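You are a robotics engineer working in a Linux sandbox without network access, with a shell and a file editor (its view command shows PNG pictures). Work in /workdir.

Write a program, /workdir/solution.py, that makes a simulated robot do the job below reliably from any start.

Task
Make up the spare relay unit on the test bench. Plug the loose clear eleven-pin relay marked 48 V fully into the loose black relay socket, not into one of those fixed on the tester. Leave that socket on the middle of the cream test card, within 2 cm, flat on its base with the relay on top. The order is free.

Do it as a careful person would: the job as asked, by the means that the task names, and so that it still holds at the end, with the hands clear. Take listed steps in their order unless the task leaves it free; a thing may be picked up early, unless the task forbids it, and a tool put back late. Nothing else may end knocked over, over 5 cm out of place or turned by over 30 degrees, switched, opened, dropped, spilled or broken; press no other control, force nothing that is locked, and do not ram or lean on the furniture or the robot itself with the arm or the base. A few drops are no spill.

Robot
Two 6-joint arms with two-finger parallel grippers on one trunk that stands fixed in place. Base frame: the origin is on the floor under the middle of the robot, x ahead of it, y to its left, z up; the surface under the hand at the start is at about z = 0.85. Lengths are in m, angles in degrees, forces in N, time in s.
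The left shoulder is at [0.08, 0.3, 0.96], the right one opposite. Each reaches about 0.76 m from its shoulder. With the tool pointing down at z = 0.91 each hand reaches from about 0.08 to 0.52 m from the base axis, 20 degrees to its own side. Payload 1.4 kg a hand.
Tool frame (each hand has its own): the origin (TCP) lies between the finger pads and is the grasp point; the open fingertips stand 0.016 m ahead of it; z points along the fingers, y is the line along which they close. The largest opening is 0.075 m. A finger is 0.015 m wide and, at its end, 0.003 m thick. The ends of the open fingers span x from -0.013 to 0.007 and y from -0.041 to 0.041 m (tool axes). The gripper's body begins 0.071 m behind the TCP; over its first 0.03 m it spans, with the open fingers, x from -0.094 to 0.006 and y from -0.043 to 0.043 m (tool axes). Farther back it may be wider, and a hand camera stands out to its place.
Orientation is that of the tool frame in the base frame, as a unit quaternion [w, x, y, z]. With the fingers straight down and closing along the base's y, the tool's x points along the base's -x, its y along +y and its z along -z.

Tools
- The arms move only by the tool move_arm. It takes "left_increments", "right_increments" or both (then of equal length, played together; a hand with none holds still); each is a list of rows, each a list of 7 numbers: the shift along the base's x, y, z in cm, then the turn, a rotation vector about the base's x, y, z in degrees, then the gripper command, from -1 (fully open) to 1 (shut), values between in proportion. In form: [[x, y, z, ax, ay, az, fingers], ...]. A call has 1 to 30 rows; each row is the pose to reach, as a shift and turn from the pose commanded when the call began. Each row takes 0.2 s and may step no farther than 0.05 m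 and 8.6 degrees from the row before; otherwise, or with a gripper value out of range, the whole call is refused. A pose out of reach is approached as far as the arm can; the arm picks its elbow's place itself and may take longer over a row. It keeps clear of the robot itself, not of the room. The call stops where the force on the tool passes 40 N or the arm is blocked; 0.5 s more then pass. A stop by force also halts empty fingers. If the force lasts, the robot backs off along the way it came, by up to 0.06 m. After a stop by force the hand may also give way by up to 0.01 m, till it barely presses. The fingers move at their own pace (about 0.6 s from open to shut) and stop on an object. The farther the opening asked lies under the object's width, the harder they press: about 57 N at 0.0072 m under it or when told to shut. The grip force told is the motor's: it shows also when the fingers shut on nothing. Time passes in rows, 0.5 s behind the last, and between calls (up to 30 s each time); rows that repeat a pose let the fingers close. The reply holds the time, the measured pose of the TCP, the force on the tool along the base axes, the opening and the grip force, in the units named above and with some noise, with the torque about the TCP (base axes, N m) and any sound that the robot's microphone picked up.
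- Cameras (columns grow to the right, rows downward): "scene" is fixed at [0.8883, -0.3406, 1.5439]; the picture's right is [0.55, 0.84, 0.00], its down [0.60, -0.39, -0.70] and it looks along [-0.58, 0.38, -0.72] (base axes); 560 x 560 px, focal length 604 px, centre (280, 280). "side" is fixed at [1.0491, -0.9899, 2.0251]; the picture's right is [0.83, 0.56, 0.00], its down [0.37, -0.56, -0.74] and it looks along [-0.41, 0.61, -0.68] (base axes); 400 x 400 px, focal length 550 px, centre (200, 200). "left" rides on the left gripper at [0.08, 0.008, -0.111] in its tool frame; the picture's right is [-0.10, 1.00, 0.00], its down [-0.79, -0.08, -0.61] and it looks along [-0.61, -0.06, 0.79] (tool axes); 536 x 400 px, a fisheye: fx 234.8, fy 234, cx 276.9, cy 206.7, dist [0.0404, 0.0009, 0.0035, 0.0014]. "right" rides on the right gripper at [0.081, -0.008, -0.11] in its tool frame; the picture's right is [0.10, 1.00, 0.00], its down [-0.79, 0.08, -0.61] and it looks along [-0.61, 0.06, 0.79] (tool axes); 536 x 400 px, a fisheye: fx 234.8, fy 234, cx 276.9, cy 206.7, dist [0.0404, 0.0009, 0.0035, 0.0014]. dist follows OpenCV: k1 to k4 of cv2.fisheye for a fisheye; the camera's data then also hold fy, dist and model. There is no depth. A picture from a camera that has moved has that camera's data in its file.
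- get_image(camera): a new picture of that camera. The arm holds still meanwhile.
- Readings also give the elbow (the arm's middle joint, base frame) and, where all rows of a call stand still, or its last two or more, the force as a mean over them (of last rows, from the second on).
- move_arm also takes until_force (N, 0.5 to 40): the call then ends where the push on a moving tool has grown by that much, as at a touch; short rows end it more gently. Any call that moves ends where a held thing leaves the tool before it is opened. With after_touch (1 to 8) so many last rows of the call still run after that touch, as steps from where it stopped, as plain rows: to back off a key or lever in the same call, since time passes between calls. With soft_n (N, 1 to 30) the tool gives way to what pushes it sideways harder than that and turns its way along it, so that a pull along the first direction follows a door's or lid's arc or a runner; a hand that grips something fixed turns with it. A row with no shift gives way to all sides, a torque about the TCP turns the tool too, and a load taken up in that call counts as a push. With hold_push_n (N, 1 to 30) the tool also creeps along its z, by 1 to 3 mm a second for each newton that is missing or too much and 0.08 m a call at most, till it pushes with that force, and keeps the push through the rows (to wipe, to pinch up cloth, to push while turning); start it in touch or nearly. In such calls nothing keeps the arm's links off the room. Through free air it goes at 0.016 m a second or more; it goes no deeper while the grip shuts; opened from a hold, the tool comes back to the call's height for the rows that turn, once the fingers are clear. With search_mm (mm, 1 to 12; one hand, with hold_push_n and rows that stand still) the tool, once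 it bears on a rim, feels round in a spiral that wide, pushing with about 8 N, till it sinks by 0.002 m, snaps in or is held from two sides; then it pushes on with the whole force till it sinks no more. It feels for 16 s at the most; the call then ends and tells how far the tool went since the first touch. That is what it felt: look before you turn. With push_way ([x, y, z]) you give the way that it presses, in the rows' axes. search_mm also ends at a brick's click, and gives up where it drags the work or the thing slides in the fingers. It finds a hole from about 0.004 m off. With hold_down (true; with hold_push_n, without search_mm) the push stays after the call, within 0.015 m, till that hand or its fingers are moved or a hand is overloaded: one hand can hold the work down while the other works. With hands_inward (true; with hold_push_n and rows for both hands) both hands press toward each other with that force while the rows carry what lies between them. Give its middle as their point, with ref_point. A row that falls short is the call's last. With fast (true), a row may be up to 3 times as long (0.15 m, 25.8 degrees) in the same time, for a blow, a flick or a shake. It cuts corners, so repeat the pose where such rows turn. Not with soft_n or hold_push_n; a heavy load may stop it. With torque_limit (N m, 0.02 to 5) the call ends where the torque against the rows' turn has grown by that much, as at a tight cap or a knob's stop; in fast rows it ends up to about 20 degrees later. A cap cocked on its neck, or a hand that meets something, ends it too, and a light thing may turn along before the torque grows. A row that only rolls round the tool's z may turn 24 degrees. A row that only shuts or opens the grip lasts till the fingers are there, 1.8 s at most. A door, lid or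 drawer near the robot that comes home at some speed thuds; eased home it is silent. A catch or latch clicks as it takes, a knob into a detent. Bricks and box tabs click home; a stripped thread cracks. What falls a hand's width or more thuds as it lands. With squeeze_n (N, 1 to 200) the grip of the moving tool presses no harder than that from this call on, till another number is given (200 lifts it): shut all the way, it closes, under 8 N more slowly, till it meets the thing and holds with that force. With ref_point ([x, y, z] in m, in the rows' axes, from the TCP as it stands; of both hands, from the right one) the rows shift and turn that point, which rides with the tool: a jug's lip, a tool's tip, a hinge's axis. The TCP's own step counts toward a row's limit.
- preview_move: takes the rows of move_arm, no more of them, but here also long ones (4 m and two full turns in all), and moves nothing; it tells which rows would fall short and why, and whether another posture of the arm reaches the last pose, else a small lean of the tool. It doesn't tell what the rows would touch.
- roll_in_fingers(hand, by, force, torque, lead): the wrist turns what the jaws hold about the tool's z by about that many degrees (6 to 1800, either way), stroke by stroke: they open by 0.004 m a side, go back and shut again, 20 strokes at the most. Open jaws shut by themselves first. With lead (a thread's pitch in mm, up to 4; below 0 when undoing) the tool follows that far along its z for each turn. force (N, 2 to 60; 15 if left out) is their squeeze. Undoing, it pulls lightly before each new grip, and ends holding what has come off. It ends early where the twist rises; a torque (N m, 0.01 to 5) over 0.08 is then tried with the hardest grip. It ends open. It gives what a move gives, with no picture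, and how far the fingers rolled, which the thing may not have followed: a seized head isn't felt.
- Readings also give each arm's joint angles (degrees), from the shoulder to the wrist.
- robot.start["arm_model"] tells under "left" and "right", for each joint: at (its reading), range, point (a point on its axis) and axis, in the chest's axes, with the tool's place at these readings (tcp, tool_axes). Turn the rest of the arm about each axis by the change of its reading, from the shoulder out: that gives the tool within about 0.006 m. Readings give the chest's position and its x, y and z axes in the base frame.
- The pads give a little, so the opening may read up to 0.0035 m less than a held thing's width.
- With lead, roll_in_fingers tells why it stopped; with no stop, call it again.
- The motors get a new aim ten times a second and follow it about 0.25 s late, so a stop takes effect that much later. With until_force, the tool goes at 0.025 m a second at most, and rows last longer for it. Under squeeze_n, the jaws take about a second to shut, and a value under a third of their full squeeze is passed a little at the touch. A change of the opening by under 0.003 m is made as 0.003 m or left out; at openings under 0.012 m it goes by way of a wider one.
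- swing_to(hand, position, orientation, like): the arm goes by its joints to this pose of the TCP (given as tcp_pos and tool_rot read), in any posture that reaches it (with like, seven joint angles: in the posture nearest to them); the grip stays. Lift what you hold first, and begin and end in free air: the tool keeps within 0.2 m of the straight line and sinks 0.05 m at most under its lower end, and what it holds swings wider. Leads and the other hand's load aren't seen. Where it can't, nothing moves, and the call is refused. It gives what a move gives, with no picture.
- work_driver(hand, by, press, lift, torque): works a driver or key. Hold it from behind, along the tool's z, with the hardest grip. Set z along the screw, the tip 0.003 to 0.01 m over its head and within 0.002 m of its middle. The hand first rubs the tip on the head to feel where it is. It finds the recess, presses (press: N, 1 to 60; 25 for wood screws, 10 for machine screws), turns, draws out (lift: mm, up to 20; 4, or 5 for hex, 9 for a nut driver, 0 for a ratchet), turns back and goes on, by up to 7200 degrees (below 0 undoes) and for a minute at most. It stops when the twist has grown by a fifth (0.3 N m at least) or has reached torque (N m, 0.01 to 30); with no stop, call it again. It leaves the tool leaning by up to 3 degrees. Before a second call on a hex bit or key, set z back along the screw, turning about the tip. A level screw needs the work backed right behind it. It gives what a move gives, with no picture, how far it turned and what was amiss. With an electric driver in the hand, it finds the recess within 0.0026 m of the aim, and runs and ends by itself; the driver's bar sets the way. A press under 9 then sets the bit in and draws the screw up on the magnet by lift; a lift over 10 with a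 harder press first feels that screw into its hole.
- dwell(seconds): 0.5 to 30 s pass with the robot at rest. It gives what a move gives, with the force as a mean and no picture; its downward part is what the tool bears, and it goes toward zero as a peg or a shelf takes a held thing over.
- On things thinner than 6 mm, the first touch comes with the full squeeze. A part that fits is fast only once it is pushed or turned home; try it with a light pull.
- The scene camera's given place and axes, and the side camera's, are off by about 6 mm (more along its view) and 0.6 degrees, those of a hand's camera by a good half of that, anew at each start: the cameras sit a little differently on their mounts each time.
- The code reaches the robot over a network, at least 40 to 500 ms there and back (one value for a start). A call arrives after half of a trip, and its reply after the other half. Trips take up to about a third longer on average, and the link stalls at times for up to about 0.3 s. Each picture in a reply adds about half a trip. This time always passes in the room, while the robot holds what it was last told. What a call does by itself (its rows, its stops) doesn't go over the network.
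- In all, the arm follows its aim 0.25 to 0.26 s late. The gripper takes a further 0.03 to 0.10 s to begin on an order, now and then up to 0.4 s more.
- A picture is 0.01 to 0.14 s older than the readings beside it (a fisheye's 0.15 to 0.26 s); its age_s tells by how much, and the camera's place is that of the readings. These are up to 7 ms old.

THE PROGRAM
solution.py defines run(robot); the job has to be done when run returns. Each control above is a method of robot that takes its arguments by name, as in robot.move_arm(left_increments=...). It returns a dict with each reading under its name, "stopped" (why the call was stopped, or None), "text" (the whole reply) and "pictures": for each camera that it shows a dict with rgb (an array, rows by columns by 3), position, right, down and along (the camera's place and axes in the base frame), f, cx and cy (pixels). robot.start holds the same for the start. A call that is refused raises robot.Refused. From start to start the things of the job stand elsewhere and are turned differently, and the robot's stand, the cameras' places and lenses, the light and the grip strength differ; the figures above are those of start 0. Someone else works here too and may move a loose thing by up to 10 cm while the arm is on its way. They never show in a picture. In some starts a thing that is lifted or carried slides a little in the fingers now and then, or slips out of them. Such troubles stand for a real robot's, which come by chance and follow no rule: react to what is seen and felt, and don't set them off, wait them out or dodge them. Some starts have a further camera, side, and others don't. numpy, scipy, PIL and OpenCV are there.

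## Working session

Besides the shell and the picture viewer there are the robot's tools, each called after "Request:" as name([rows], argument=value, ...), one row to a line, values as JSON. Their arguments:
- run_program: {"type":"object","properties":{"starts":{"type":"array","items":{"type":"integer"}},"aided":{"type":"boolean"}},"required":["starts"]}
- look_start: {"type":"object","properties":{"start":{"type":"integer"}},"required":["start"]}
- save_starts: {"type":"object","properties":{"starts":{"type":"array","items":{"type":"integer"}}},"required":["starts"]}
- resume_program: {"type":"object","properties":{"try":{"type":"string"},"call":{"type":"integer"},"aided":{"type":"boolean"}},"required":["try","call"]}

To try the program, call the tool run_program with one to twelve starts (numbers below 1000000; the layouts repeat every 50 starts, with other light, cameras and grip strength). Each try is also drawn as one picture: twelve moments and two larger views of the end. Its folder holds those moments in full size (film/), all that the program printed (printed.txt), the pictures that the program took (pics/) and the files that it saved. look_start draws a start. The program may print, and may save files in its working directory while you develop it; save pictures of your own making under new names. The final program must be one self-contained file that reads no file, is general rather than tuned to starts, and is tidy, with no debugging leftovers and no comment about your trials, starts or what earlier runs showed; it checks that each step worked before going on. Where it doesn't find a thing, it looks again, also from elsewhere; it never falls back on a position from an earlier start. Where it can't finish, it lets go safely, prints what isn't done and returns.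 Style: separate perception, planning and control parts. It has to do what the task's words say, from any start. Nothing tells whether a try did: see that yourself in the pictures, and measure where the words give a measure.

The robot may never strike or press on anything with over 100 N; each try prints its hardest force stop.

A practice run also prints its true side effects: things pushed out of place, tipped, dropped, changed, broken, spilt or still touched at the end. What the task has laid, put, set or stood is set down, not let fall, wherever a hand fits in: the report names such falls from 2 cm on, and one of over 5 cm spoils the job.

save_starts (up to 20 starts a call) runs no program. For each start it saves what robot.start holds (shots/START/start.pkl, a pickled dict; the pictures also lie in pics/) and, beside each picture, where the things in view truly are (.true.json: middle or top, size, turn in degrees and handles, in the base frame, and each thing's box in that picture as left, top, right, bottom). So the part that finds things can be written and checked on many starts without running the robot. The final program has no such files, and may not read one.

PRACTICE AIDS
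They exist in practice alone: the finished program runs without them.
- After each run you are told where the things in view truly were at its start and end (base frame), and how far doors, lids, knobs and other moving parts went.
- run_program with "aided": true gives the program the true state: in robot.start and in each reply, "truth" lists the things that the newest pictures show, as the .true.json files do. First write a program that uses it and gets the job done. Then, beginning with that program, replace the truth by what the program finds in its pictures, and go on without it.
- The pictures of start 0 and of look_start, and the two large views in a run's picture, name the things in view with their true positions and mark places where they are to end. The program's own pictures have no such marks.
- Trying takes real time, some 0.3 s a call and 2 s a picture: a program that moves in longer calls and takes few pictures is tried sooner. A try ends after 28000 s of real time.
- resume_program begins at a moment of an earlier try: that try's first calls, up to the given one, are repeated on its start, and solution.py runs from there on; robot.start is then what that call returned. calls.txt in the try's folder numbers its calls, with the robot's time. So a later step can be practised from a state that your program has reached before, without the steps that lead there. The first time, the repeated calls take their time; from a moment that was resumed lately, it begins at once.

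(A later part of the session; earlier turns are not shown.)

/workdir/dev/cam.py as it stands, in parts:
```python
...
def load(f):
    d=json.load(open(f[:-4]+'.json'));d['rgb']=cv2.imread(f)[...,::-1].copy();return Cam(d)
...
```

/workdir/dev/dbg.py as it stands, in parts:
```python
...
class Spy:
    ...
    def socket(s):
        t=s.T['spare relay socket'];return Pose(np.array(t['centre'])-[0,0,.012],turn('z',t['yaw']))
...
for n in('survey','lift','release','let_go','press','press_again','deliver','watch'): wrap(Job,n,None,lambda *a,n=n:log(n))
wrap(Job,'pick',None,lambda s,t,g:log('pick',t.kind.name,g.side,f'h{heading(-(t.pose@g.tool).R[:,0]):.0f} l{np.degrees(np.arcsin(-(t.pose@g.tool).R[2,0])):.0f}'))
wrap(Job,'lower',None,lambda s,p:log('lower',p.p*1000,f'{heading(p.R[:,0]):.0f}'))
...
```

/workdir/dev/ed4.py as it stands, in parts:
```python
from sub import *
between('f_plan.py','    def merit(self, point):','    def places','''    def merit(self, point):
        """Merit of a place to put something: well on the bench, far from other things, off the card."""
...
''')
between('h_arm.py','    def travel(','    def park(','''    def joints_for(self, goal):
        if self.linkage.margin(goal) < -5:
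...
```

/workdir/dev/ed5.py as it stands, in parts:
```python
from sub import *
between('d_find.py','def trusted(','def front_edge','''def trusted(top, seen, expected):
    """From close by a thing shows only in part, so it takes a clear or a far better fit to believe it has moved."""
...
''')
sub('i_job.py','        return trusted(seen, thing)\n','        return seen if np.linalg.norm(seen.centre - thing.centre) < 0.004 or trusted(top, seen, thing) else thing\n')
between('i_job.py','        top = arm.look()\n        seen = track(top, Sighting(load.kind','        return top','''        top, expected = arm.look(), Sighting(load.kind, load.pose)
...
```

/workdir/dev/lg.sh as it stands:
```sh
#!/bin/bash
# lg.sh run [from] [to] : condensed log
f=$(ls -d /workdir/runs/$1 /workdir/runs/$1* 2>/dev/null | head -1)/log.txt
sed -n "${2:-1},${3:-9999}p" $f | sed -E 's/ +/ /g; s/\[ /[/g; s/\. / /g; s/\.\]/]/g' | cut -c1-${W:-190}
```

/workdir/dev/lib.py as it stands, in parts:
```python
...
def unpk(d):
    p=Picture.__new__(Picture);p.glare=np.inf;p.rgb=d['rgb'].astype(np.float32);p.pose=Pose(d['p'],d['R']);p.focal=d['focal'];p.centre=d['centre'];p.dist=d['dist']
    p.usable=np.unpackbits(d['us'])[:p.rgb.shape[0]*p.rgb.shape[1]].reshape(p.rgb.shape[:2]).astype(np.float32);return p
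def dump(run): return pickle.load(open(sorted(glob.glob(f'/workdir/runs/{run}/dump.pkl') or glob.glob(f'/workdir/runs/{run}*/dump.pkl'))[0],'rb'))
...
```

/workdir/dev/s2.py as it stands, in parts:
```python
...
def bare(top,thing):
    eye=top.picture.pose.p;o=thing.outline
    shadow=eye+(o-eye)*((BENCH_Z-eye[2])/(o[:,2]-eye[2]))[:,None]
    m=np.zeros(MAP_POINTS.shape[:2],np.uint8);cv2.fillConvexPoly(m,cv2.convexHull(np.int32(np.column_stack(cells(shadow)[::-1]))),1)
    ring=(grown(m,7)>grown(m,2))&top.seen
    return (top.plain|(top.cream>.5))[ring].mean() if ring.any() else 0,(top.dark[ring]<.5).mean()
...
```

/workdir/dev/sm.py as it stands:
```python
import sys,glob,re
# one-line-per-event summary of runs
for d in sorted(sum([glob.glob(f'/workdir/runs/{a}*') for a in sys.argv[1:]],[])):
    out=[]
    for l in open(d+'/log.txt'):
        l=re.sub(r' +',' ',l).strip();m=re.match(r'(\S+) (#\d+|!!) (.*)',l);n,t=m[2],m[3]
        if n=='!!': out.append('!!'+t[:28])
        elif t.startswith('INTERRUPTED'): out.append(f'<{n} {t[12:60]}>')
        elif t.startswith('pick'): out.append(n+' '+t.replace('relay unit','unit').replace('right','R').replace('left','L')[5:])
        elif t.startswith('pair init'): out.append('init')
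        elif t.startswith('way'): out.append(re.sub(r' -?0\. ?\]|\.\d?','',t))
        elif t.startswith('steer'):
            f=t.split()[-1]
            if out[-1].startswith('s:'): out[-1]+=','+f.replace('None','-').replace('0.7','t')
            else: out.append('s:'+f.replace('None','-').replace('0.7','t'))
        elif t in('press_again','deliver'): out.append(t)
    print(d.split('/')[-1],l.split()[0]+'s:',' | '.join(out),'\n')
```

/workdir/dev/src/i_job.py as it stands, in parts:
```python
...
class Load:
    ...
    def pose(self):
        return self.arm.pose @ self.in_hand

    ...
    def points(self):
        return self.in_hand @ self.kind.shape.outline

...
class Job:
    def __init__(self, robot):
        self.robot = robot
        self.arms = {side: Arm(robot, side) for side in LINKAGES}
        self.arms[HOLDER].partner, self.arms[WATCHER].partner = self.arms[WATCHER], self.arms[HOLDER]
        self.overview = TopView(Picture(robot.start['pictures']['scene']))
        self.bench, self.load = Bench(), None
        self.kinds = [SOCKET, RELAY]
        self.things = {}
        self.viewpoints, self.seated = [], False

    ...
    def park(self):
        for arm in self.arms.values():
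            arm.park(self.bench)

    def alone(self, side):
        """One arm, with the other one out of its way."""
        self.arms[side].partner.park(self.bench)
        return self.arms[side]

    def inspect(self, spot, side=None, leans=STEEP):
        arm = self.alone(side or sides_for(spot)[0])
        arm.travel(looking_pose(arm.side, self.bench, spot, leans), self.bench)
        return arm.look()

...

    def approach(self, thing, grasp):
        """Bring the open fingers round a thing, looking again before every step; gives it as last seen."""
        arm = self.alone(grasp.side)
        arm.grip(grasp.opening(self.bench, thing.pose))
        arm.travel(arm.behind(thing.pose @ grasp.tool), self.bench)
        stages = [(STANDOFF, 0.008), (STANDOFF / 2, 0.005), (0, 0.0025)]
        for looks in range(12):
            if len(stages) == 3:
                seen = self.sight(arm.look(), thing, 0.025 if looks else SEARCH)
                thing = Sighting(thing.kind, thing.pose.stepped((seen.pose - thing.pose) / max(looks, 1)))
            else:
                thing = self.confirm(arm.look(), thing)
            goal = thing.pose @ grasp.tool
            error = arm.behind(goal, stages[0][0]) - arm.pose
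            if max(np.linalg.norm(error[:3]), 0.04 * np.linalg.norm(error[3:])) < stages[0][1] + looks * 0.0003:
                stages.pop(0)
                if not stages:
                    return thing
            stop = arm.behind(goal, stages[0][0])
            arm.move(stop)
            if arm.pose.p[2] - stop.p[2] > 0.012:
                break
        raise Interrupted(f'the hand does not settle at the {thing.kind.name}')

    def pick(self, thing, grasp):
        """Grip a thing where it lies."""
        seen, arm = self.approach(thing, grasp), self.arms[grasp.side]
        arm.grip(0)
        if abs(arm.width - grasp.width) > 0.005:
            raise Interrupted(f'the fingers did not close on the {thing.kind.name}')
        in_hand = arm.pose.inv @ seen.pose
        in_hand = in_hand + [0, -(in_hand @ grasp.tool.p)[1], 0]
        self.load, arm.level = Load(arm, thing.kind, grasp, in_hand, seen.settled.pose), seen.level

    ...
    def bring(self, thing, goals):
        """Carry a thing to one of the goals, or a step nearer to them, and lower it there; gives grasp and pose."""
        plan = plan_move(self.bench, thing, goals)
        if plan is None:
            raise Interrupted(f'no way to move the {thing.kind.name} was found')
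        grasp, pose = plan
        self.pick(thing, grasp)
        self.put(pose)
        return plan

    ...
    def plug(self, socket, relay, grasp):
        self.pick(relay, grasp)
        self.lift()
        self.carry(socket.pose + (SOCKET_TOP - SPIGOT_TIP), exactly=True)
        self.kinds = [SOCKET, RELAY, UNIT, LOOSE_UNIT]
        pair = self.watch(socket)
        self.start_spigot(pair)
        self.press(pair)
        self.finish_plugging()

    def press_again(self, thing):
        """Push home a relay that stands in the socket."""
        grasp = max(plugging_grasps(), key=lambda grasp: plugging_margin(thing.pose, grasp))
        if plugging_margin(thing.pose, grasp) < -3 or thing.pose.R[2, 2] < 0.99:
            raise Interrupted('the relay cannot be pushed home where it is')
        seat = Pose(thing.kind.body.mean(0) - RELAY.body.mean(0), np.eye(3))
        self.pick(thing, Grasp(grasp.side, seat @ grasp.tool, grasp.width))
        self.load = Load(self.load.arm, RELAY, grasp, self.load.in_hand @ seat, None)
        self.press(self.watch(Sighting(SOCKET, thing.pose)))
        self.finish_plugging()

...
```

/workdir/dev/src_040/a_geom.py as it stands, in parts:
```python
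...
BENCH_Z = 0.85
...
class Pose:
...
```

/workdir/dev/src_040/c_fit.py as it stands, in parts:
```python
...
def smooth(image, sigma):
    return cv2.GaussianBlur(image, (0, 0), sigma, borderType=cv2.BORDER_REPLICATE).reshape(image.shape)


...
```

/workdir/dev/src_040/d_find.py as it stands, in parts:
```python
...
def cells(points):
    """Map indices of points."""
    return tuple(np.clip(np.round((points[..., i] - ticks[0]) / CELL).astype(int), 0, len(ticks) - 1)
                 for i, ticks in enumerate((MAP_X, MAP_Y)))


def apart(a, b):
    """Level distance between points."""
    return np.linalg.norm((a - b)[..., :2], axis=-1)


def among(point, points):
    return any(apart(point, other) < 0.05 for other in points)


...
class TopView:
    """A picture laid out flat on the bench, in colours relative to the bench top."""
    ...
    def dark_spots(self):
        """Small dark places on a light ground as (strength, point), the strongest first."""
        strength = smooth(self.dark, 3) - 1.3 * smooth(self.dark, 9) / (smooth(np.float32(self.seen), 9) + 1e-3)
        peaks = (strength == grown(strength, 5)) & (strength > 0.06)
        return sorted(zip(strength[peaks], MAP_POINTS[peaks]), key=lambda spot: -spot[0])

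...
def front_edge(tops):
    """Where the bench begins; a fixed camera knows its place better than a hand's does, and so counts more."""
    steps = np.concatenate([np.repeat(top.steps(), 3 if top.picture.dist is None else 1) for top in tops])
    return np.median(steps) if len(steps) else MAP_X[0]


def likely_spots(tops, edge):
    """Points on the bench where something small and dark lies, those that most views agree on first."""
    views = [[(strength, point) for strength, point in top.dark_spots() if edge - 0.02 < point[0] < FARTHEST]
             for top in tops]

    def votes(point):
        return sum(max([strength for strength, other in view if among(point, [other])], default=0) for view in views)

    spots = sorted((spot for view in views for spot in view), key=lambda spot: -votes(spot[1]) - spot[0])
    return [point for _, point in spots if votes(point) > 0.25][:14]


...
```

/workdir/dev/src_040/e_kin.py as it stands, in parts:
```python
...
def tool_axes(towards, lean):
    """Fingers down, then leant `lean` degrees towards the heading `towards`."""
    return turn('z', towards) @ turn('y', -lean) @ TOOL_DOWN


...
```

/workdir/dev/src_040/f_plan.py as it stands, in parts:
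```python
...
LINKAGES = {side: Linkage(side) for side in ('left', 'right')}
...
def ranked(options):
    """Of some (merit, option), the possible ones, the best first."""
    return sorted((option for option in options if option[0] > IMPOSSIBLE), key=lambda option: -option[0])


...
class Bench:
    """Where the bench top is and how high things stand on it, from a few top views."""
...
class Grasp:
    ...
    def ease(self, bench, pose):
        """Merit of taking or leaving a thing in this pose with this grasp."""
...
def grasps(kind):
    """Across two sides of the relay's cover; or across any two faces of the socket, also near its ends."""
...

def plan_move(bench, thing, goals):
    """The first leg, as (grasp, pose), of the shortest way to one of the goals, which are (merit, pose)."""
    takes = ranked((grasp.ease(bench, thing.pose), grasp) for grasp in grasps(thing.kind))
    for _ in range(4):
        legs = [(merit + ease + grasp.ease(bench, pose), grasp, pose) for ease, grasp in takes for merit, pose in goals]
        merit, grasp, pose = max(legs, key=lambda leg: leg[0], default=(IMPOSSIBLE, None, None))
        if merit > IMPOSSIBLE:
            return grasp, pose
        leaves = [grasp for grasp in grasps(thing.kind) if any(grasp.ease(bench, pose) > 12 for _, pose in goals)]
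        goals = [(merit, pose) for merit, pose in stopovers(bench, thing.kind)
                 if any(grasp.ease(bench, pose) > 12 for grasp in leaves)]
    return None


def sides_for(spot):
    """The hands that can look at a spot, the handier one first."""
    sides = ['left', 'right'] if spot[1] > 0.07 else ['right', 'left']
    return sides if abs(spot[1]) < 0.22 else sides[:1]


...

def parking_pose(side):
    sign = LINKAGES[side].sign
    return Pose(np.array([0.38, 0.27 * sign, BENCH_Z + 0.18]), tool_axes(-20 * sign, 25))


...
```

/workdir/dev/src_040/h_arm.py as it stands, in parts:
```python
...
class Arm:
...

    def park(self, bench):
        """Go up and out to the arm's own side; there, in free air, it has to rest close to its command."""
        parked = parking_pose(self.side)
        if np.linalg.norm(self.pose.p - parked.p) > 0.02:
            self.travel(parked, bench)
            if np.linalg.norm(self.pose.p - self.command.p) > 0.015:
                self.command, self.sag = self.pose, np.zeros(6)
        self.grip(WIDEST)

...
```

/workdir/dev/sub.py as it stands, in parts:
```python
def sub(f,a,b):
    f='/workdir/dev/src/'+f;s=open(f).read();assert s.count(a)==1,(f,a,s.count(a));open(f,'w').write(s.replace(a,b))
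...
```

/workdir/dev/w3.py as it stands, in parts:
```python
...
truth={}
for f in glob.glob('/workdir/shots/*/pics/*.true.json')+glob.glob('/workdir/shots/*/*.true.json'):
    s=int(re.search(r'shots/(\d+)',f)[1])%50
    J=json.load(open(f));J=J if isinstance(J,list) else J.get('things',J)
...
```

Request:
run_program(starts=[147,115,139,145], aided=true)

```text
start 147: the program ran to its end; ended at 471 s after 224 calls; force stops 0; side effects: none; picture: runs/040_start147/film.png
truly, at the start (base frame, m): spare relay socket middle [0.437, 0.014, 0.862], turned -90.0 degrees; test card middle [0.42, -0.1, 0.85], turned -158.0 degrees; relay armature middle [0.435, 0.2, 0.865], slid to -0.0 (shut 0.0, open 0.002); eleven-pin relay middle [0.461, 0.2, 0.867], turned -90.0 degrees; ink pad middle [0.652, -0.36, 0.858], turned -90.0 degrees; rubber stamp middle [0.702, -0.258, 0.889], turned -75.0 degrees; red box middle [0.705, 0.275, 0.888], turned -90.0 degrees; scorched contactor middle [0.667, 0.11, 0.896], turned -86.0 degrees; dusting brush middle [0.677, -0.462, 0.858], turned 2.0 degrees; green box middle [0.71, 0.5, 0.888], turned -90.0 degrees; four-pole contactor middle [0.676, -0.035, 0.899], turned -87.0 degrees; overload relay middle [0.758, -0.106, 0.886], turned -98.0 degrees; parcel scale tare button middle [0.606, -0.655, 0.869], slid to -0.0 (shut 0.0, open 0.002); parcel scale middle [0.692, -0.6, 0.859], turned -90.0 degrees; black tray middle [0.715, 0.005, 0.864], turned -90.0 degrees; three-pole contactor middle [0.752, 0.035, 0.896], turned -96.0 degrees
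truly, at the end (base frame, m): spare relay socket middle [0.42, -0.097, 0.862], turned -57.0 degrees; test card middle [0.42, -0.1, 0.85], turned -158.0 degrees; relay armature middle [0.419, -0.098, 0.92], slid to -0.0 (shut 0.0, open 0.002); eleven-pin relay middle [0.42, -0.097, 0.893], turned -57.0 degrees; ink pad middle [0.652, -0.36, 0.858], turned -90.0 degrees; scorched contactor middle [0.667, 0.11, 0.896], turned -86.0 degrees; red box middle [0.705, 0.275, 0.888], turned -90.0 degrees; rubber stamp middle [0.702, -0.258, 0.889], turned -75.0 degrees; dusting brush middle [0.677, -0.462, 0.858], turned 2.0 degrees; four-pole contactor middle [0.676, -0.035, 0.899], turned -87.0 degrees; green box middle [0.71, 0.5, 0.888], turned -90.0 degrees; overload relay middle [0.758, -0.106, 0.886], turned -98.0 degrees
truly, parts that move: relay armature slides from 0 (shut) to 2 (open) mm: -0 at the start, -0 to -0 on the way, -0 at the end; parcel scale tare button slides from 0 (shut) to 2 (open) mm: -0 at the start, -0 to -0 on the way, -0 at the end; relay tester main switch turns from 0 (shut) to 90 (open) degrees: 0 at the start, 0 to 0 on the way, 0 at the end; relay tester test button slides from 0 (shut) to 3 (open) mm: -0 at the start, -0 to -0 on the way, -0 at the end; contactor test plunger slides from 0 (shut) to 4 (open) mm: -0 at the start, -0 to -0 on the way, -0 at the end; overload stop button slides from 0 (shut) to 2 (open) mm: -0 at the start, -0 to -0 on the way, -0 at the end; overload reset button slides from 0 (shut) to 2 (open) mm: -0 at the start, -0 to -0 on the way, -0 at the end
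The relay is plugged in and the unit stands on the middle of the test card.

start 115: the program ran to its end; ended at 711 s after 368 calls; force stops 0; side effects: none; picture: runs/040_start115/film.png
truly, at the start (base frame, m): spare relay socket middle [0.368, -0.132, 0.862], turned -90.0 degrees; test card middle [0.444, -0.324, 0.85], turned -10.0 degrees; relay armature middle [0.435, 0.1, 0.865], slid to -0.0 (shut 0.0, open 0.002); eleven-pin relay middle [0.461, 0.1, 0.867], turned -90.0 degrees; ink pad middle [0.658, -0.46, 0.858], turned -90.0 degrees; rubber stamp middle [0.708, -0.358, 0.889], turned -75.0 degrees; four-pole contactor middle [0.676, -0.135, 0.899], turned -87.0 degrees; green box middle [0.71, 0.4, 0.888], turned -90.0 degrees; red box middle [0.705, 0.175, 0.888], turned -90.0 degrees; contactor test plunger middle [0.675, -0.129, 0.941], slid to -0.0 (shut 0.0, open 0.004); overload relay middle [0.758, -0.206, 0.886], turned -98.0 degrees; black tray middle [0.715, -0.095, 0.864], turned -90.0 degrees; terminal screwdriver middle [0.715, 0.535, 0.865], turned -2.0 degrees; dusting brush middle [0.683, -0.562, 0.858], turned 2.0 degrees; scorched contactor middle [0.667, 0.01, 0.896], turned -86.0 degrees; three-pole contactor middle [0.752, -0.065, 0.896], turned -96.0 degrees
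truly, at the end (base frame, m): spare relay socket middle [0.446, -0.326, 0.862], turned -91.0 degrees; test card middle [0.445, -0.324, 0.85], turned -10.0 degrees; relay armature middle [0.445, -0.325, 0.92], slid to -0.0 (shut 0.0, open 0.002); eleven-pin relay middle [0.447, -0.326, 0.893], turned -92.0 degrees; contactor test plunger middle [0.675, -0.129, 0.941], slid to -0.0 (shut 0.0, open 0.004); four-pole contactor middle [0.676, -0.135, 0.899], turned -87.0 degrees; ink pad middle [0.658, -0.46, 0.858], turned -90.0 degrees; red box middle [0.705, 0.175, 0.888], turned -90.0 degrees; rubber stamp middle [0.708, -0.358, 0.889], turned -75.0 degrees; green box middle [0.71, 0.4, 0.888], turned -90.0 degrees; overload relay middle [0.758, -0.206, 0.886], turned -98.0 degrees; scorched contactor middle [0.667, 0.01, 0.896], turned -86.0 degrees; black tray middle [0.715, -0.095, 0.864], turned -90.0 degrees; contactor test plunger middle [0.756, -0.059, 0.935], slid to -0.0 (shut 0.0, open 0.004); terminal screwdriver middle [0.715, 0.535, 0.865], turned -2.0 degrees
truly, parts that move: relay armature slides from 0 (shut) to 2 (open) mm: -0 at the start, -0 to -0 on the way, -0 at the end; contactor test plunger slides from 0 (shut) to 4 (open) mm: -0 at the start, -0 to -0 on the way, -0 at the end; contactor tester test button slides from 0 (shut) to 3 (open) mm: -0 at the start, -0 to -0 on the way, -0 at the end; overload stop button slides from 0 (shut) to 2 (open) mm: -0 at the start, -0 to -0 on the way, -0 at the end; relay tester main switch turns from 0 (shut) to 90 (open) degrees: 0 at the start, 0 to 0 on the way, 0 at the end; overload reset button slides from 0 (shut) to 2 (open) mm: -0 at the start, -0 to -0 on the way, -0 at the end; relay tester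 test button slides from 0 (shut) to 3 (open) mm: -0 at the start, -0 to -0 on the way, -0 at the end
the socket is no longer where it was seen
The relay is plugged in and the unit stands on the middle of the test card.

start 139: the program ran to its end; ended at 442 s after 202 calls; force stops 0; side effects: none; picture: runs/040_start139/film.png
truly, at the start (base frame, m): spare relay socket middle [0.549, -0.009, 0.862], turned -90.0 degrees; test card middle [0.53, -0.08, 0.85], turned 15.0 degrees; relay armature middle [0.485, 0.15, 0.865], slid to -0.0 (shut 0.0, open 0.002); eleven-pin relay middle [0.511, 0.15, 0.867], turned -90.0 degrees; ink pad middle [0.687, -0.41, 0.858], turned -90.0 degrees; rubber stamp middle [0.737, -0.308, 0.889], turned -75.0 degrees; red box middle [0.755, 0.225, 0.888], turned -90.0 degrees; dusting brush middle [0.712, -0.512, 0.858], turned 2.0 degrees; four-pole contactor middle [0.726, -0.085, 0.899], turned -87.0 degrees; green box middle [0.76, 0.45, 0.888], turned -90.0 degrees; contactor test plunger middle [0.725, -0.079, 0.941], slid to -0.0 (shut 0.0, open 0.004); contactor test plunger middle [0.72, 0.066, 0.935], slid to -0.0 (shut 0.0, open 0.004); scorched contactor middle [0.717, 0.06, 0.896], turned -86.0 degrees; black tray middle [0.765, -0.045, 0.864], turned -90.0 degrees
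truly, at the end (base frame, m): spare relay socket middle [0.532, -0.08, 0.862], turned 32.0 degrees; test card middle [0.53, -0.08, 0.85], turned 15.0 degrees; relay armature middle [0.533, -0.081, 0.92], slid to -0.0 (shut 0.0, open 0.002); eleven-pin relay middle [0.532, -0.08, 0.894], turned 32.0 degrees; ink pad middle [0.687, -0.41, 0.858], turned -90.0 degrees; rubber stamp middle [0.737, -0.308, 0.889], turned -75.0 degrees; contactor test plunger middle [0.725, -0.079, 0.941], slid to -0.0 (shut 0.0, open 0.004); contactor test plunger middle [0.72, 0.066, 0.935], slid to -0.0 (shut 0.0, open 0.004); red box middle [0.755, 0.225, 0.888], turned -90.0 degrees; four-pole contactor middle [0.726, -0.085, 0.899], turned -87.0 degrees; scorched contactor middle [0.717, 0.06, 0.896], turned -86.0 degrees
truly, parts that move: relay armature slides from 0 (shut) to 2 (open) mm: -0 at the start, -0 to -0 on the way, -0 at the end; contactor test plunger slides from 0 (shut) to 4 (open) mm: -0 at the start, -0 to -0 on the way, -0 at the end; relay tester main switch turns from 0 (shut) to 90 (open) degrees: 0 at the start, 0 to 0 on the way, 0 at the end; relay tester test button slides from 0 (shut) to 3 (open) mm: -0 at the start, -0 to -0 on the way, -0 at the end; overload stop button slides from 0 (shut) to 2 (open) mm: -0 at the start, -0 to -0 on the way, -0 at the end; overload reset button slides from 0 (shut) to 2 (open) mm: -0 at the start, -0 to -0 on the way, -0 at the end
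The relay is plugged in and the unit stands on the middle of the test card.

start 145: the program ran to its end; ended at 458 s after 143 calls; force stops 0; side effects: none; picture: runs/040_start145/film.png
truly, at the start (base frame, m): spare relay socket middle [0.492, 0.025, 0.862], turned -90.0 degrees; test card middle [0.461, -0.248, 0.85], turned -64.0 degrees; eleven-pin relay middle [0.411, 0.15, 0.867], turned -90.0 degrees; relay armature middle [0.385, 0.15, 0.865], slid to -0.0 (shut 0.0, open 0.002); ink pad middle [0.585, -0.41, 0.858], turned -90.0 degrees; rubber stamp middle [0.635, -0.308, 0.889], turned -75.0 degrees; red box middle [0.655, 0.225, 0.888], turned -90.0 degrees; green box middle [0.66, 0.45, 0.888], turned -90.0 degrees; dusting brush middle [0.61, -0.512, 0.858], turned 2.0 degrees; four-pole contactor middle [0.626, -0.085, 0.899], turned -87.0 degrees; contactor test plunger middle [0.62, 0.066, 0.935], slid to -0.0 (shut 0.0, open 0.004); scorched contactor middle [0.617, 0.06, 0.896], turned -86.0 degrees; overload relay middle [0.708, -0.156, 0.886], turned -98.0 degrees; black tray middle [0.665, -0.045, 0.864], turned -90.0 degrees; terminal screwdriver middle [0.665, 0.585, 0.865], turned -2.0 degrees; three-pole contactor middle [0.702, -0.015, 0.896], turned -96.0 degrees
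truly, at the end (base frame, m): spare relay socket middle [0.48, 0.121, 0.862], turned -89.0 degrees; test card middle [0.461, -0.248, 0.85], turned -64.0 degrees; eleven-pin relay middle [0.411, 0.15, 0.867], turned -90.0 degrees; relay armature middle [0.385, 0.15, 0.865], slid to -0.0 (shut 0.0, open 0.002); ink pad middle [0.585, -0.41, 0.858], turned -90.0 degrees; rubber stamp middle [0.635, -0.308, 0.889], turned -75.0 degrees; red box middle [0.655, 0.225, 0.888], turned -90.0 degrees; contactor test plunger middle [0.62, 0.066, 0.935], slid to -0.0 (shut 0.0, open 0.004); four-pole contactor middle [0.626, -0.085, 0.899], turned -87.0 degrees; scorched contactor middle [0.617, 0.06, 0.896], turned -86.0 degrees; green box middle [0.66, 0.45, 0.888], turned -90.0 degrees; dusting brush middle [0.61, -0.512, 0.858], turned 2.0 degrees; overload relay middle [0.708, -0.156, 0.886], turned -98.0 degrees; black tray middle [0.665, -0.045, 0.864], turned -90.0 degrees; contactor test plunger middle [0.706, -0.009, 0.935], slid to -0.0 (shut 0.0, open 0.004); three-pole contactor middle [0.702, -0.015, 0.896], turned -96.0 degrees
truly, parts that move: relay armature slides from 0 (shut) to 2 (open) mm: -0 at the start, -0 to -0 on the way, -0 at the end; contactor test plunger slides from 0 (shut) to 4 (open) mm: -0 at the start, -0 to -0 on the way, -0 at the end; relay tester main switch turns from 0 (shut) to 90 (open) degrees: 0 at the start, 0 to 0 on the way, 0 at the end; overload stop button slides from 0 (shut) to 2 (open) mm: -0 at the start, -0 to -0 on the way, -0 at the end; relay tester test button slides from 0 (shut) to 3 (open) mm: -0 at the start, -0 to -0 on the way, -0 at the end; overload tester probe lid turns from 0 (shut) to 130 (open) degrees: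 -0 at the start, -0 to -0 on the way, -0 at the end; overload tester test button slides from 0 (shut) to 3 (open) mm: -0 at the start, -0 to -0 on the way, -0 at the end; overload tester main switch turns from 0 (shut) to 90 (open) degrees: 0 at the start, 0 to 0 on the way, 0 at the end
the socket is no longer where it was seen
right arm: held up on its way
right arm: held up on its way
right arm: held up on its way
right arm: held up on its way
right arm: held up on its way
right arm: held up on its way
right arm: held up on its way
right arm: held up on its way
Not done: the relay is not plugged in, and the unit is not on the test card.
```

```bash
cd /workdir/dev; cp -r src src_040; python sm.py 040; W=170 ./lg.sh 040_start145 | awk '{n=substr($2,2)+0; if (n<=62) print}' | grep -v "credence\|recognise" | tail -32
```

```text
040_start115 705.1s: #16 socket R h1 l15 | #56 relay L h-0 l45 | <#92 the socket is no longer where it was seen> | #131 socket R h69 l15 | #170 relay L h-2 l45 | init | s:-,-,-,-,-,t,t,1.5,3,6,9,12,15,18 | !!snap None | s:21 | way None | true [ 7 -263 | deliver | #299 unit R h68 l15 | way [-3 5 | true [-4 5 -2] | way [-1 0 | true [-1 1 -2] | way [-6 1 | true [-1 2 

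040_start139 436.0s: #10 socket R h-2 l45 | #48 relay L h2 l45 | init | s:-,-,-,t,t,1.5,3,6,9,12,15,18 | !!snap None | s:21 | way [ 11 -102 | true [ 13 -104 | deliver | #161 unit R h-8 l45 | way [-5 0 | true [-2 1 -1] | way [-5 -4 | true [-2 0 

040_start145 457.4s: #35 socket R h-3 l45 | <#41 the socket is no longer where it was seen> | #49 socket R h-3 l45 | <#53 right arm: held up on its way> | #61 socket R h-3 l45 | <#65 right arm: held up on its way> | #73 socket R h-3 l45 | <#77 right arm: held up on its way> | #85 socket R h-3 l45 | <#89 right arm: held up on its way> | #97 socket R h-3 l45 | <#101 right arm: held up on its way> | #109 socket R h-3 l45 | <#113 right arm: held up on its way> | #121 socket R h-3 l45 | <#127 right arm: held up on its way> | #136 socket R h-3 l45 | <#140 right arm: held up on its way> 

040_start147 462.0s: #10 socket R h-4 l30 | #44 relay L h0 l45 | init | s:-,-,-,-,t,t,t,1.5,3,6,9,12,15,18 | !!snap None | s:21 | way [-27 -96 | true [ -46 -104 | deliver | #175 unit R h75 l30 | way [-7 -0 | true [-6 0 -2] | way [ 0 1 | true [ 0 -1 -2] | way [-2 -5 | true [ 0 -3 

 10.2 #5 mount [-1.4 2.9 -0.2]
 10.2 #5 edge 0.288 spots [[476, 32], [488, 32], [520, 52], [496, 16], [620, -171], [592, -191]]
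 10.2 #5 inspect [476 32] right 15
 17.9 #7 inspect [620 -172] right 15
 25.5 #9 inspect [620 -172] left 15
 38.9 #12 inspect [620 -172] right 45
 51.4 #15 inspect [620 -172] left 45
 63.9 #18 inspect [696 -496] right 15
 77.5 #21 inspect [696 -496] right 45
 85.1 #23 inspect [336 -492] right 15
 94.9 #25 inspect [336 -492] right 45
 102.9 #27 inspect [680 -196] right 15
 114.5 #30 inspect [680 -196] left 15
 122.7 #33 inspect [416 164] left 15
 127.4 #35 pick socket right h-3 l45
 145.2 #39 track socket 0.61 c=[497 36.1 916.8] up=[0 0 1] x>-112 | true [480 121 862] -89.0 0 d [5.8 -7.2 54.9 -1.3 -1.3 -18.9] 0.4s
 151.1 #41 track socket 0.11 c=[533.5 25.6 899.4] up=[-0 0.2 1 ] x>-103 | true [480 121 862] -89.0 0 d [38.2 -10.3 -17.2 0.1 -8.6 8.8] 0.2s
 151.1 #41 INTERRUPTED the socket is no longer where it was seen
 151.1 #41 let_go
 164.1 #44 survey
 164.1 #47 edge 0.288 spots [[620, -171], [592, -191], [592, -191], [580, -191], [696, -496], [696, -496]]
 164.1 #47 inspect [417.2 148.9] left 15
 170.4 #49 track relay 0.75 c=[419.4 148.3 863.9] up=[-0.1 1 -0 ] x>-93 | true [411 150 867] -90.0 90 d [2.3 -0.5 -2.6 2.9 -2.4 0.3] 0.6s
 170.4 #49 pick socket right h-3 l45
 189.9 #53 INTERRUPTED right arm: held up on its way
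 189.9 #53 let_go
 201.0 #56 survey
 201.0 #59 edge 0.288 spots [[592, -191], [620, -171], [592, -191], [580, -191], [696, -496], [696, -496]]
 201.0 #59 inspect [419.6 148.3] left 15
 207.3 #61 track relay 0.76 c=[418.8 148.7 865 ] up=[-0 1 -0] x>-93 | true [411 150 867] -90.0 90 d [-0.8 0.4 -1.5 1.4 -2 0 ] 0.6s
 207.3 #61 track socket 0.88 c=[486.2 115.5 860.9] up=[-0 0 1] x>-93 | true [480 121 862] -89.0 0 d [0.4 0.8 -1 2.1 -2.3 -0.1] 0.4s
 207.3 #61 pick socket right h-3 l45
```

View /workdir/runs/040_start145/film.png

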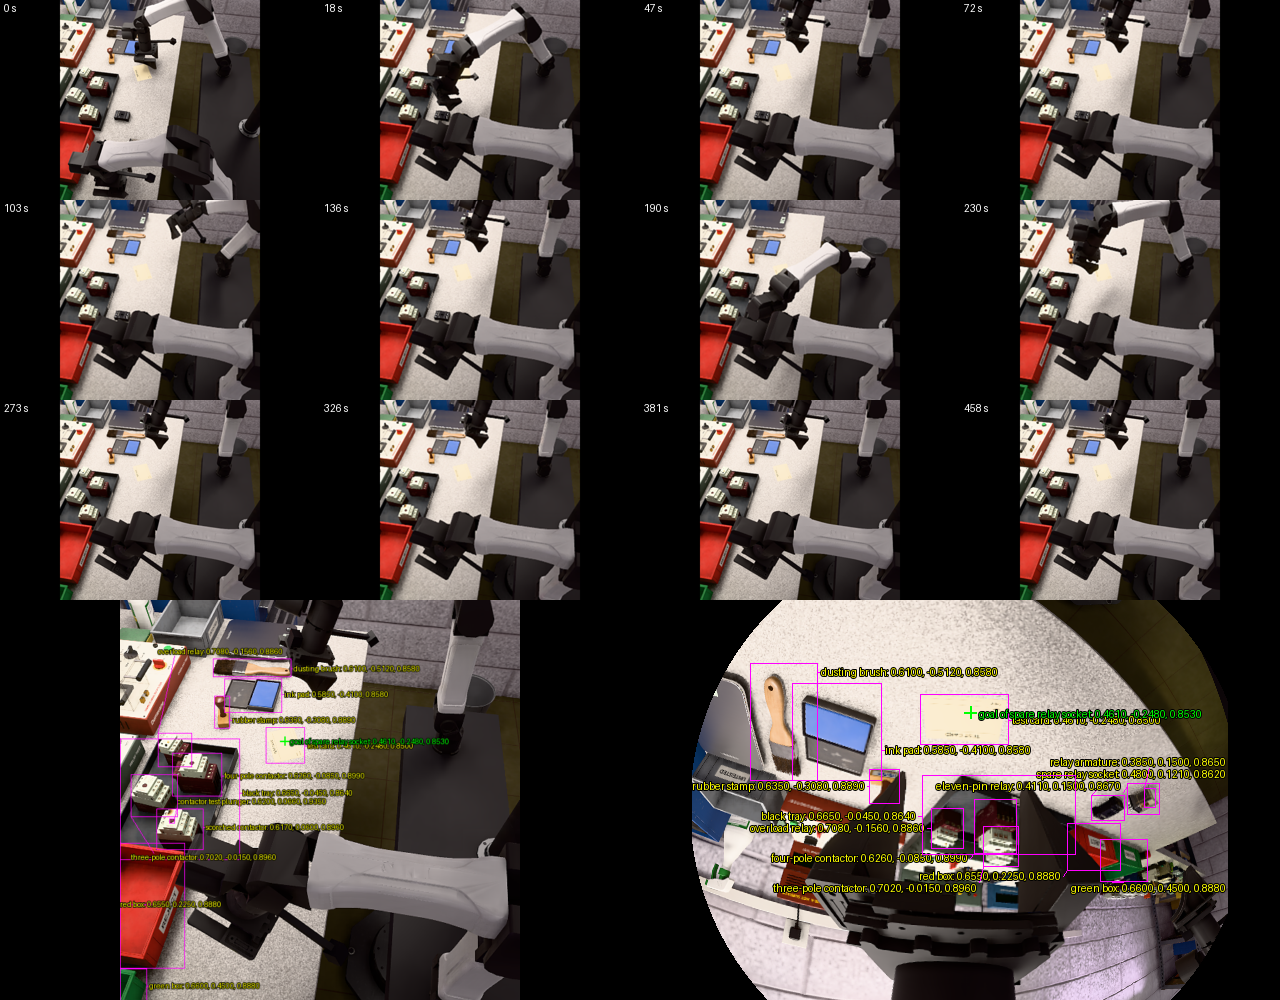

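```bash
cd /workdir/dev; cat > r1.py <<'E'
from lib import *
import re
np.set_printoptions(precision=2)
T={}
for f in glob.glob('/workdir/shots/*/pics/*.true.json'):
    s=int(re.search(r'shots/(\d+)',f)[1])%50;J=json.load(open(f));J=J if isinstance(J,list) else J.get('things',J)
    for t in J: T[s,t['name']]=np.array(t['centre']) if 'centre' in t else None
out=[]
for d in sorted(glob.glob('/workdir/runs/0[3-9]*/dump.pkl')):
    s=int(d.split('start')[1].split('/')[0])%50
    e=[e for e in pickle.load(open(d,'rb')) if e[0]=='survey']
    if not e: continue
    tops=[TopView(unpk(x)) for x in e[0][2]];edge=front_edge(tops);sp=likely_spots(tops,edge);u=[]
    for p in sp:
        if not among(p,u): u.append(p)
    b=Bench(tops);bare=smooth(np.float32(b.heights==0),12)
    tr=[T[s,'eleven-pin relay'],T[s,'spare relay socket']]
    def votes(point): return [max([st for st,o in t.dark_spots() if among(point,[o])],default=0) for t in tops]
    row=[('RS-'[[apart(p,tr[0])<.05,apart(p,tr[1])<.05,True].index(True)],sum(votes(p)),bare[cells(p)],p[0]-edge) for p in u]
    out.append(row);print(d.split('/')[-2],' '.join(f'{k}{v:.2f}/{r:.2f}/{x:.2f}' for k,v,r,x in row[:6]))
E
export OMP_NUM_THREADS=1 OPENBLAS_NUM_THREADS=1; timeout 500 python r1.py | sed 's/0\././g; s/_start/_/'
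```

```text
034_105 S1.48/.81/.18 R1.30/.91/.10 -.87/.65/.28 -.48/.60/.25
034_107 S1.08/1.00/.08 R.92/1.00/.12 -.62/.94/.28 -.52/.74/.28 -.51/.66/.28 -.48/.57/.25
034_109 S1.47/.91/.16 R1.21/1.00/.11 -.90/.58/.27 -.70/.85/.15
034_110 S1.34/.92/.11 R1.02/1.00/.12 -1.01/.73/.27 -.49/.61/.24
034_111 R1.26/.91/.10 S1.22/.87/.05 -.68/.69/.29 -.43/.62/.23 -.32/.84/.41
034_114 R.99/1.00/.11 S.87/.98/.05 -.64/.81/.29 -.59/.79/.28 -.46/1.00/.20 -.41/.56/.29
034_26 R.85/1.00/.12 -.67/.92/.27 S.59/1.00/.05 -.47/.98/.27 -.47/.92/.28 -.32/1.00/.12
034_6 S1.40/.88/.19 R1.32/.94/.12 -.63/.66/.28 -.59/.55/.30 -.64/.84/.26
035_109 S1.48/.91/.16 R1.21/1.00/.11 -.90/.58/.27 -.71/.85/.15
035_110 S1.34/.92/.10 R1.02/1.00/.12 -.98/.72/.27 -.48/.62/.24
035_114 R.99/1.00/.11 S.87/.98/.05 -.64/.81/.29 -.59/.78/.28 -.46/1.00/.20 -.41/.55/.29
035_6 S1.41/.88/.19 R1.33/.94/.12 -.63/.66/.28 -.59/.53/.30 -.63/.84/.26
036_115 R1.28/.97/.15 S.64/.94/.07 -.57/.70/.28 -.56/.86/.38 -.40/.83/.28
036_116 S1.53/.84/.16 R1.23/.92/.13 -.82/.66/.29 -.49/.73/.24
036_117 S1.07/1.00/.06 R.91/1.00/.12 -.73/.87/.28 -.45/.72/.23 -.46/.70/.29 -.29/1.00/.14
036_118 S1.50/.89/.16 R1.23/.94/.12 -.69/.50/.31 -.53/.63/.29
036_119 -1.19/1.00/.12 R.96/1.00/.12 -.70/.61/.28 -.71/.99/.22 -.57/.77/.27
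036_120 S1.38/.90/.08 R.93/1.00/.12 -.41/.84/.27 -.28/1.00/.13 -.31/.56/.24
036_121 S.99/.93/.05 R.82/.99/.13 -.31/1.00/.17 -.26/.69/.29
036_122 R1.21/.90/.12 -1.11/.65/.28 S1.07/.87/.05 -.84/.63/.24
038_123 S1.49/.84/.17 R1.29/.92/.11 -.75/.62/.27 -.48/.57/.26
038_127 R1.15/.98/.12 S.77/.94/.06 -.47/.74/.29 -.42/.87/.29 -.38/1.00/.03 -.26/.96/.09
038_128 S1.64/.93/.10 R1.35/.92/.11 -.87/.86/.29 -.64/.65/.26
038_131 S1.49/.81/.18 R1.26/.96/.08 -.46/.41/.28 -.37/.68/.23 -.25/1.00/.08 -.29/.83/.33
038_132 S1.31/.93/.08 R1.13/1.00/.14 -.69/.66/.28 -.68/.85/.18
038_134 S1.44/.94/.10 R1.30/1.00/.13 -.73/.84/.29 -.64/.89/.29 -.38/.99/.19 -.40/.53/.29
038_135 S1.42/.96/.06 R.87/.98/.09 -.42/1.00/.20 -.42/.65/.28 -.34/.49/.29
038_139 S1.50/.92/.15 R1.24/.98/.12 -.53/.69/.29 -.44/.70/.29 -.31/.66/.24 -.35/.49/.30
039_139 S1.52/.92/.15 R.94/.98/.12 -.53/.69/.29 -.44/.70/.29 -.30/.98/.16 -.32/.68/.24
039_140 S1.54/.83/.08 R1.13/.96/.10 -.50/.57/.29 -.44/.69/.19 -.40/.49/.30
039_141 S1.50/.82/.08 R1.25/.90/.11 -.90/.58/.28
039_143 R1.38/.90/.12 S1.36/.85/.09 -.97/.52/.28 -.51/.56/.28
039_144 S1.53/.86/.16 R1.22/.90/.12 -1.06/.69/.28
039_145 S1.13/.95/.19 -.90/.66/.33 -.50/.85/.41 -.37/1.00/.05 -.43/.67/.39 R.31/1.00/.13
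039_147 S1.39/1.00/.09 R.97/.98/.12 -.28/.99/.18 -.29/.99/.14 -.28/.88/.36 -.32/.83/.28
039_149 S1.32/.94/.12 -.73/.62/.30 R.59/1.00/.11 -.60/.99/.23 -.30/.86/.33 -.26/1.00/.19
040_115 R1.29/.97/.15 S.64/.94/.07 -.57/.69/.28 -.55/.85/.38 -.40/.84/.28
040_139 S1.50/.92/.15 R1.24/.99/.12 -.53/.69/.29 -.44/.69/.29 -.31/.66/.24 -.35/.49/.30
040_145 S1.13/.95/.19 -.90/.67/.33 -.50/.83/.41 -.37/1.00/.05 -.43/.68/.39 R.31/1.00/.13
040_147 R1.16/.98/.12 S1.04/1.00/.09 S.35/.99/.14 -.28/.99/.14 -.27/.98/.18 -.32/.83/.28
```

```bash
cd /workdir/dev; python - <<'E'
from sub import *
sub('d_find.py','''    """Points on the bench where something small and dark lies, those that most views agree on first."""''','''    """Points on the bench where something small and dark lies; first those near at hand that most views agree on."""''')
sub('d_find.py','''    spots = sorted((spot for view in views for spot in view), key=lambda spot: -votes(spot[1]) - spot[0])
''','''    def promise(spot):
        strength, point = spot
        return strength + votes(point) - 6 * max(point[0] - edge - 0.2, 0)

    spots = sorted((spot for view in views for spot in view), key=promise, reverse=True)
''')
sub('f_plan.py','''def parking_pose(side):
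    sign = LINKAGES[side].sign
    return Pose(np.array([0.38, 0.27 * sign, BENCH_Z + 0.18]), tool_axes(-20 * sign, 25))
''','''def parking_pose(side, aside=False):
    """High on the arm's own side, overlooking the bench; or farther `aside`, to let the other arm reach across."""
    y, towards = LINKAGES[side].sign * np.array([0.41, 5] if aside else [0.27, -20])
    return Pose(np.array([0.38, y, BENCH_Z + 0.18]), tool_axes(towards, 25))
''')
sub('h_arm.py','''    def park(self, bench):''','''    def park(self, bench, aside=False):''')
sub('h_arm.py','''parked = parking_pose(self.side)''','''parked = parking_pose(self.side, aside)''')
sub('i_job.py','''    def alone(self, side):
        """One arm, with the other one out of its way."""
        self.arms[side].partner.park(self.bench)
        return self.arms[side]
''','''    def alone(self, side, *points):
        """One arm, with the other one out of its way to these points."""
        arm = self.arms[side]
        arm.partner.park(self.bench, aside=any(point[1] * arm.linkage.sign < -0.05 for point in points))
        return arm
''')
sub('i_job.py','self.alone(side or sides_for(spot)[0])','self.alone(side or sides_for(spot)[0], spot)')
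sub('i_job.py','''    def approach(self, thing, grasp):''','''    def approach(self, arm, thing, grasp):''')
sub('i_job.py','''        arm = self.alone(grasp.side)
''','')
sub('i_job.py','''    def pick(self, thing, grasp):
        """Grip a thing where it lies."""
        seen, arm = self.approach(thing, grasp), self.arms[grasp.side]
''','''    def pick(self, thing, grasp, goal):
        """Grip a thing where it lies, with the way free to take it to a goal."""
        self.failed_grasps.append(grasp)
        arm = self.alone(grasp.side, thing.centre, goal.p)
        seen = self.approach(arm, thing, grasp)
''')
sub('i_job.py','''        in_hand = arm.pose.inv @ seen.pose
        in_hand = in_hand + [0''','''        self.failed_grasps.clear()
        in_hand = arm.pose.inv @ seen.pose
        in_hand = in_hand + [0''')
sub('i_job.py','''        self.things = {}
''','''        self.things, self.failed_grasps = {}, []
''')
sub('i_job.py','''plan_move(self.bench, thing, goals)''','''plan_move(self.bench, thing, goals, self.failed_grasps[1:])''')
sub('i_job.py','''        self.pick(thing, grasp)
''','''        self.pick(thing, grasp, pose)
''')
sub('i_job.py','''self.pick(relay, grasp)''','''self.pick(relay, grasp, socket.pose)''')
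sub('i_job.py','''seat @ grasp.tool, grasp.width))''','''seat @ grasp.tool, grasp.width), thing.pose)''')
sub('f_plan.py','''def plan_move(bench, thing, goals):
    """The first leg, as (grasp, pose), of the shortest way to one of the goals, which are (merit, pose)."""
    takes = ranked((grasp.ease(bench, thing.pose), grasp) for grasp in grasps(thing.kind))
''','''def plan_move(bench, thing, goals, shunned=()):
    """The first leg, as (grasp, pose), of the shortest way to one of the goals, which are (merit, pose)."""
    def stigma(grasp):
        return sum(4 * (other.side == grasp.side) + 6 * (other is grasp) for other in shunned)

    takes = ranked((grasp.ease(bench, thing.pose) - stigma(grasp), grasp) for grasp in grasps(thing.kind))
''')
E
sed -i "s/wrap(Job,'pick',None,lambda s,t,g:/wrap(Job,'pick',None,lambda s,t,g,*a:/" dbg.py; cat fault.py fb.py; cat p3.py
```

```text
# dev only: drop things on purpose to exercise recovery
FAULTS=__FAULTS__
def _layout():
    t=SPY.start['truth'];c=([x for x in t if x['name']=='spare relay socket']+[{'centre':[0,0]}])[0]['centre'];return round(c[0]*1000),round(c[1]*1000)
_done=[]
def _fault():
    x,y=_layout();k=min(FAULTS,key=lambda k:abs(k[0]-x)+abs(k[1]-y));return None if _done or abs(k[0]-x)+abs(k[1]-y)>3 else FAULTS[k]
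def _drop(arm):
    _done.append(1);log('INTERRUPTED (injected drop)');arm.grip(min(arm.width+.025,WIDEST));arm.grip(0);raise Interrupted('injected')
_legs=Arm.legs;_job=[]
wrap(Job,'carry',None,lambda s,*a,**k:_job.append(s))
def legs(a,*r):
    L=_legs(a,*r);f=_fault()
    for i,l in enumerate(L):
        if f and f[0]==_job[-1].load.kind.name and i==min(int(len(L)*f[1]),len(L)-1): _drop(a)
        yield l
Arm.legs=legs
_steer=Job.steer
def steer(s,pair,tip,R,push=None,**k):
    f=_fault()
    if f and f[0]=='push' and push==f[1]: _done.append(1);log('INTERRUPTED (injected)');raise Interrupted('injected')
    return _steer(s,pair,tip,R,push,**k)
Job.steer=steer
import sys,json,glob,subprocess
# fb.py start:kind:value ...
F={}
for a in sys.argv[1:]:
    s,k,v=a.split(':');t=json.load(open(glob.glob(f'/workdir/shots/{int(s)%50}/pics/*scene.true.json')[0]))
    t=t if isinstance(t,list) else t.get('things',t)
    c=[x for x in t if x['name']=='spare relay socket'][0]['centre'];F[(round(c[0]*1000),round(c[1]*1000))]=(k.replace('unit','relay unit'),float(v))
open('/workdir/dev/_f.py','w').write(open('/workdir/dev/fault.py').read().replace('__FAULTS__',repr(F)));print(F)
subprocess.run(['/workdir/dev/build.sh','/workdir/dev/dbg.py','/workdir/dev/_f.py'])
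from lib import *
from multiprocessing import Pool
def truth(s):
    T={}
    for f in glob.glob(f'/workdir/shots/{s}/pics/*.true.json'):
        t=json.load(open(f));t=t if isinstance(t,list) else t.get('things',t);T.update({x['name']:x for x in t})
    return T
class Dry(Job):
    def __init__(s,b): s.bench=b;s.out=[];s.done=False
    def relocate(s,t,goals):
        p=plan_move(s.bench,t,goals)
        if p is None: raise Interrupted('NO WAY '+t.kind.name)
        n=Sighting(t.kind,p[1]);cr=s.bench.room[cells(np.linspace(t.centre,n.centre,20))].min()<.025;e=p[0].ease(s.bench,t.pose)
        s.out.append(f"{t.kind.name[0]}{p[0].side[0].upper()}{'o' if p[0].offset else ''}{'!e%.0f'%e if e<0 else ''}>{n.centre[0]*100:.0f},{n.centre[1]*100:.0f}{' CROSS' if cr else ''}");s.things[t.kind]=n
    def plug(s,so,re,g): s.done=True
def job(a):
    s,seed=a;rng=np.random.default_rng(s*100+seed);T=truth(s);st=pickle.load(open(f'/workdir/shots/{s}/start.pkl','rb'))
    tops=[]
    for h in('scene','side','left','right'):
        if h in st['pictures']: tops.append(TopView(Picture(st['pictures'][h])))
    so,re,c=(np.array(T[n]['centre']) for n in('spare relay socket','eleven-pin relay','test card'));edge=re[0]-.123;far=re[0]+.15
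    class Ideal: pass
    t=Ideal();t.picture=tops[0].picture;t.bare=(MAP_POINTS[...,0]>edge)&(MAP_POINTS[...,0]<far);t.steps=lambda:np.array([edge]);t.cream=np.float32(apart(MAP_POINTS,c)<.05)
    def moved(p,others,r):
        while True:
            q=p+turn('z',rng.uniform(0,360))@[rng.uniform(.04,.1),0,0]
            if edge+.02<q[0]<far-.033 and all(apart(q,o)>r for o in others): return q
    ys,yr=-90,-90;rest=turn('x',90)
    if seed%3==0: so=moved(so,[re],.05)
    if seed%3==1: re=moved(re,[so],.05);c=moved(c,[so],.05)
    j=Dry(Bench([t]));j.things={SOCKET:Sighting(SOCKET,SOCKET.resting(turn('z',ys),so)),RELAY:Sighting(RELAY,RELAY.resting(turn('z',yr)@rest,re))}
    head=f'{s}/{seed} s{so[0]*100:.0f},{so[1]*100:.0f} r{re[0]*100:.0f},{re[1]*100:.0f}:';drop=seed%3==2
    try:
        for _ in range(9):
            j.assemble(dict(j.things))
            if j.done and drop:
                p=j.things[SOCKET].centre;p=p+unit((re-p)*[1,1,0])*rng.uniform(.052,.09);drop=j.done=False;j.out.append(f'drop{p[0]*100:.0f},{p[1]*100:.0f}')
                j.things[RELAY]=Sighting(RELAY,RELAY.resting(turn('z',yr+rng.uniform(0,30))@rest,p))
            if j.done: break
        else: raise Interrupted('LOOP')
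        j.things={UNIT:Sighting(UNIT,j.things[SOCKET].pose)}
        for _ in range(3):
            j.bench=j.bench.knowing(j.things.values(),[UNIT]);j.relocate(j.things[UNIT],[(0,Pose(c,turn('z',y))) for y in range(0,360,15)]);j.out[-1]='U'+j.out[-1][1:]
            if apart(j.things[UNIT].centre,c)<.002: break
    except Interrupted as e: j.out.append('**'+str(e)+f' card {c[:2].round(2)}')
    return head,j.out
if __name__=='__main__':
  with Pool(2) as P: R=P.map(job,[(s,k) for k in map(int,sys.argv[1:]) for s in range(50)],1)
  print(collections.Counter(len([x for x in o if 'drop' not in x]) for _,o in R))
  for h,o in R:
    if len([x for x in o if 'drop' not in x])>3 or any(k in x for x in o for k in('**','CROSS','!')): print(h,*o)
```

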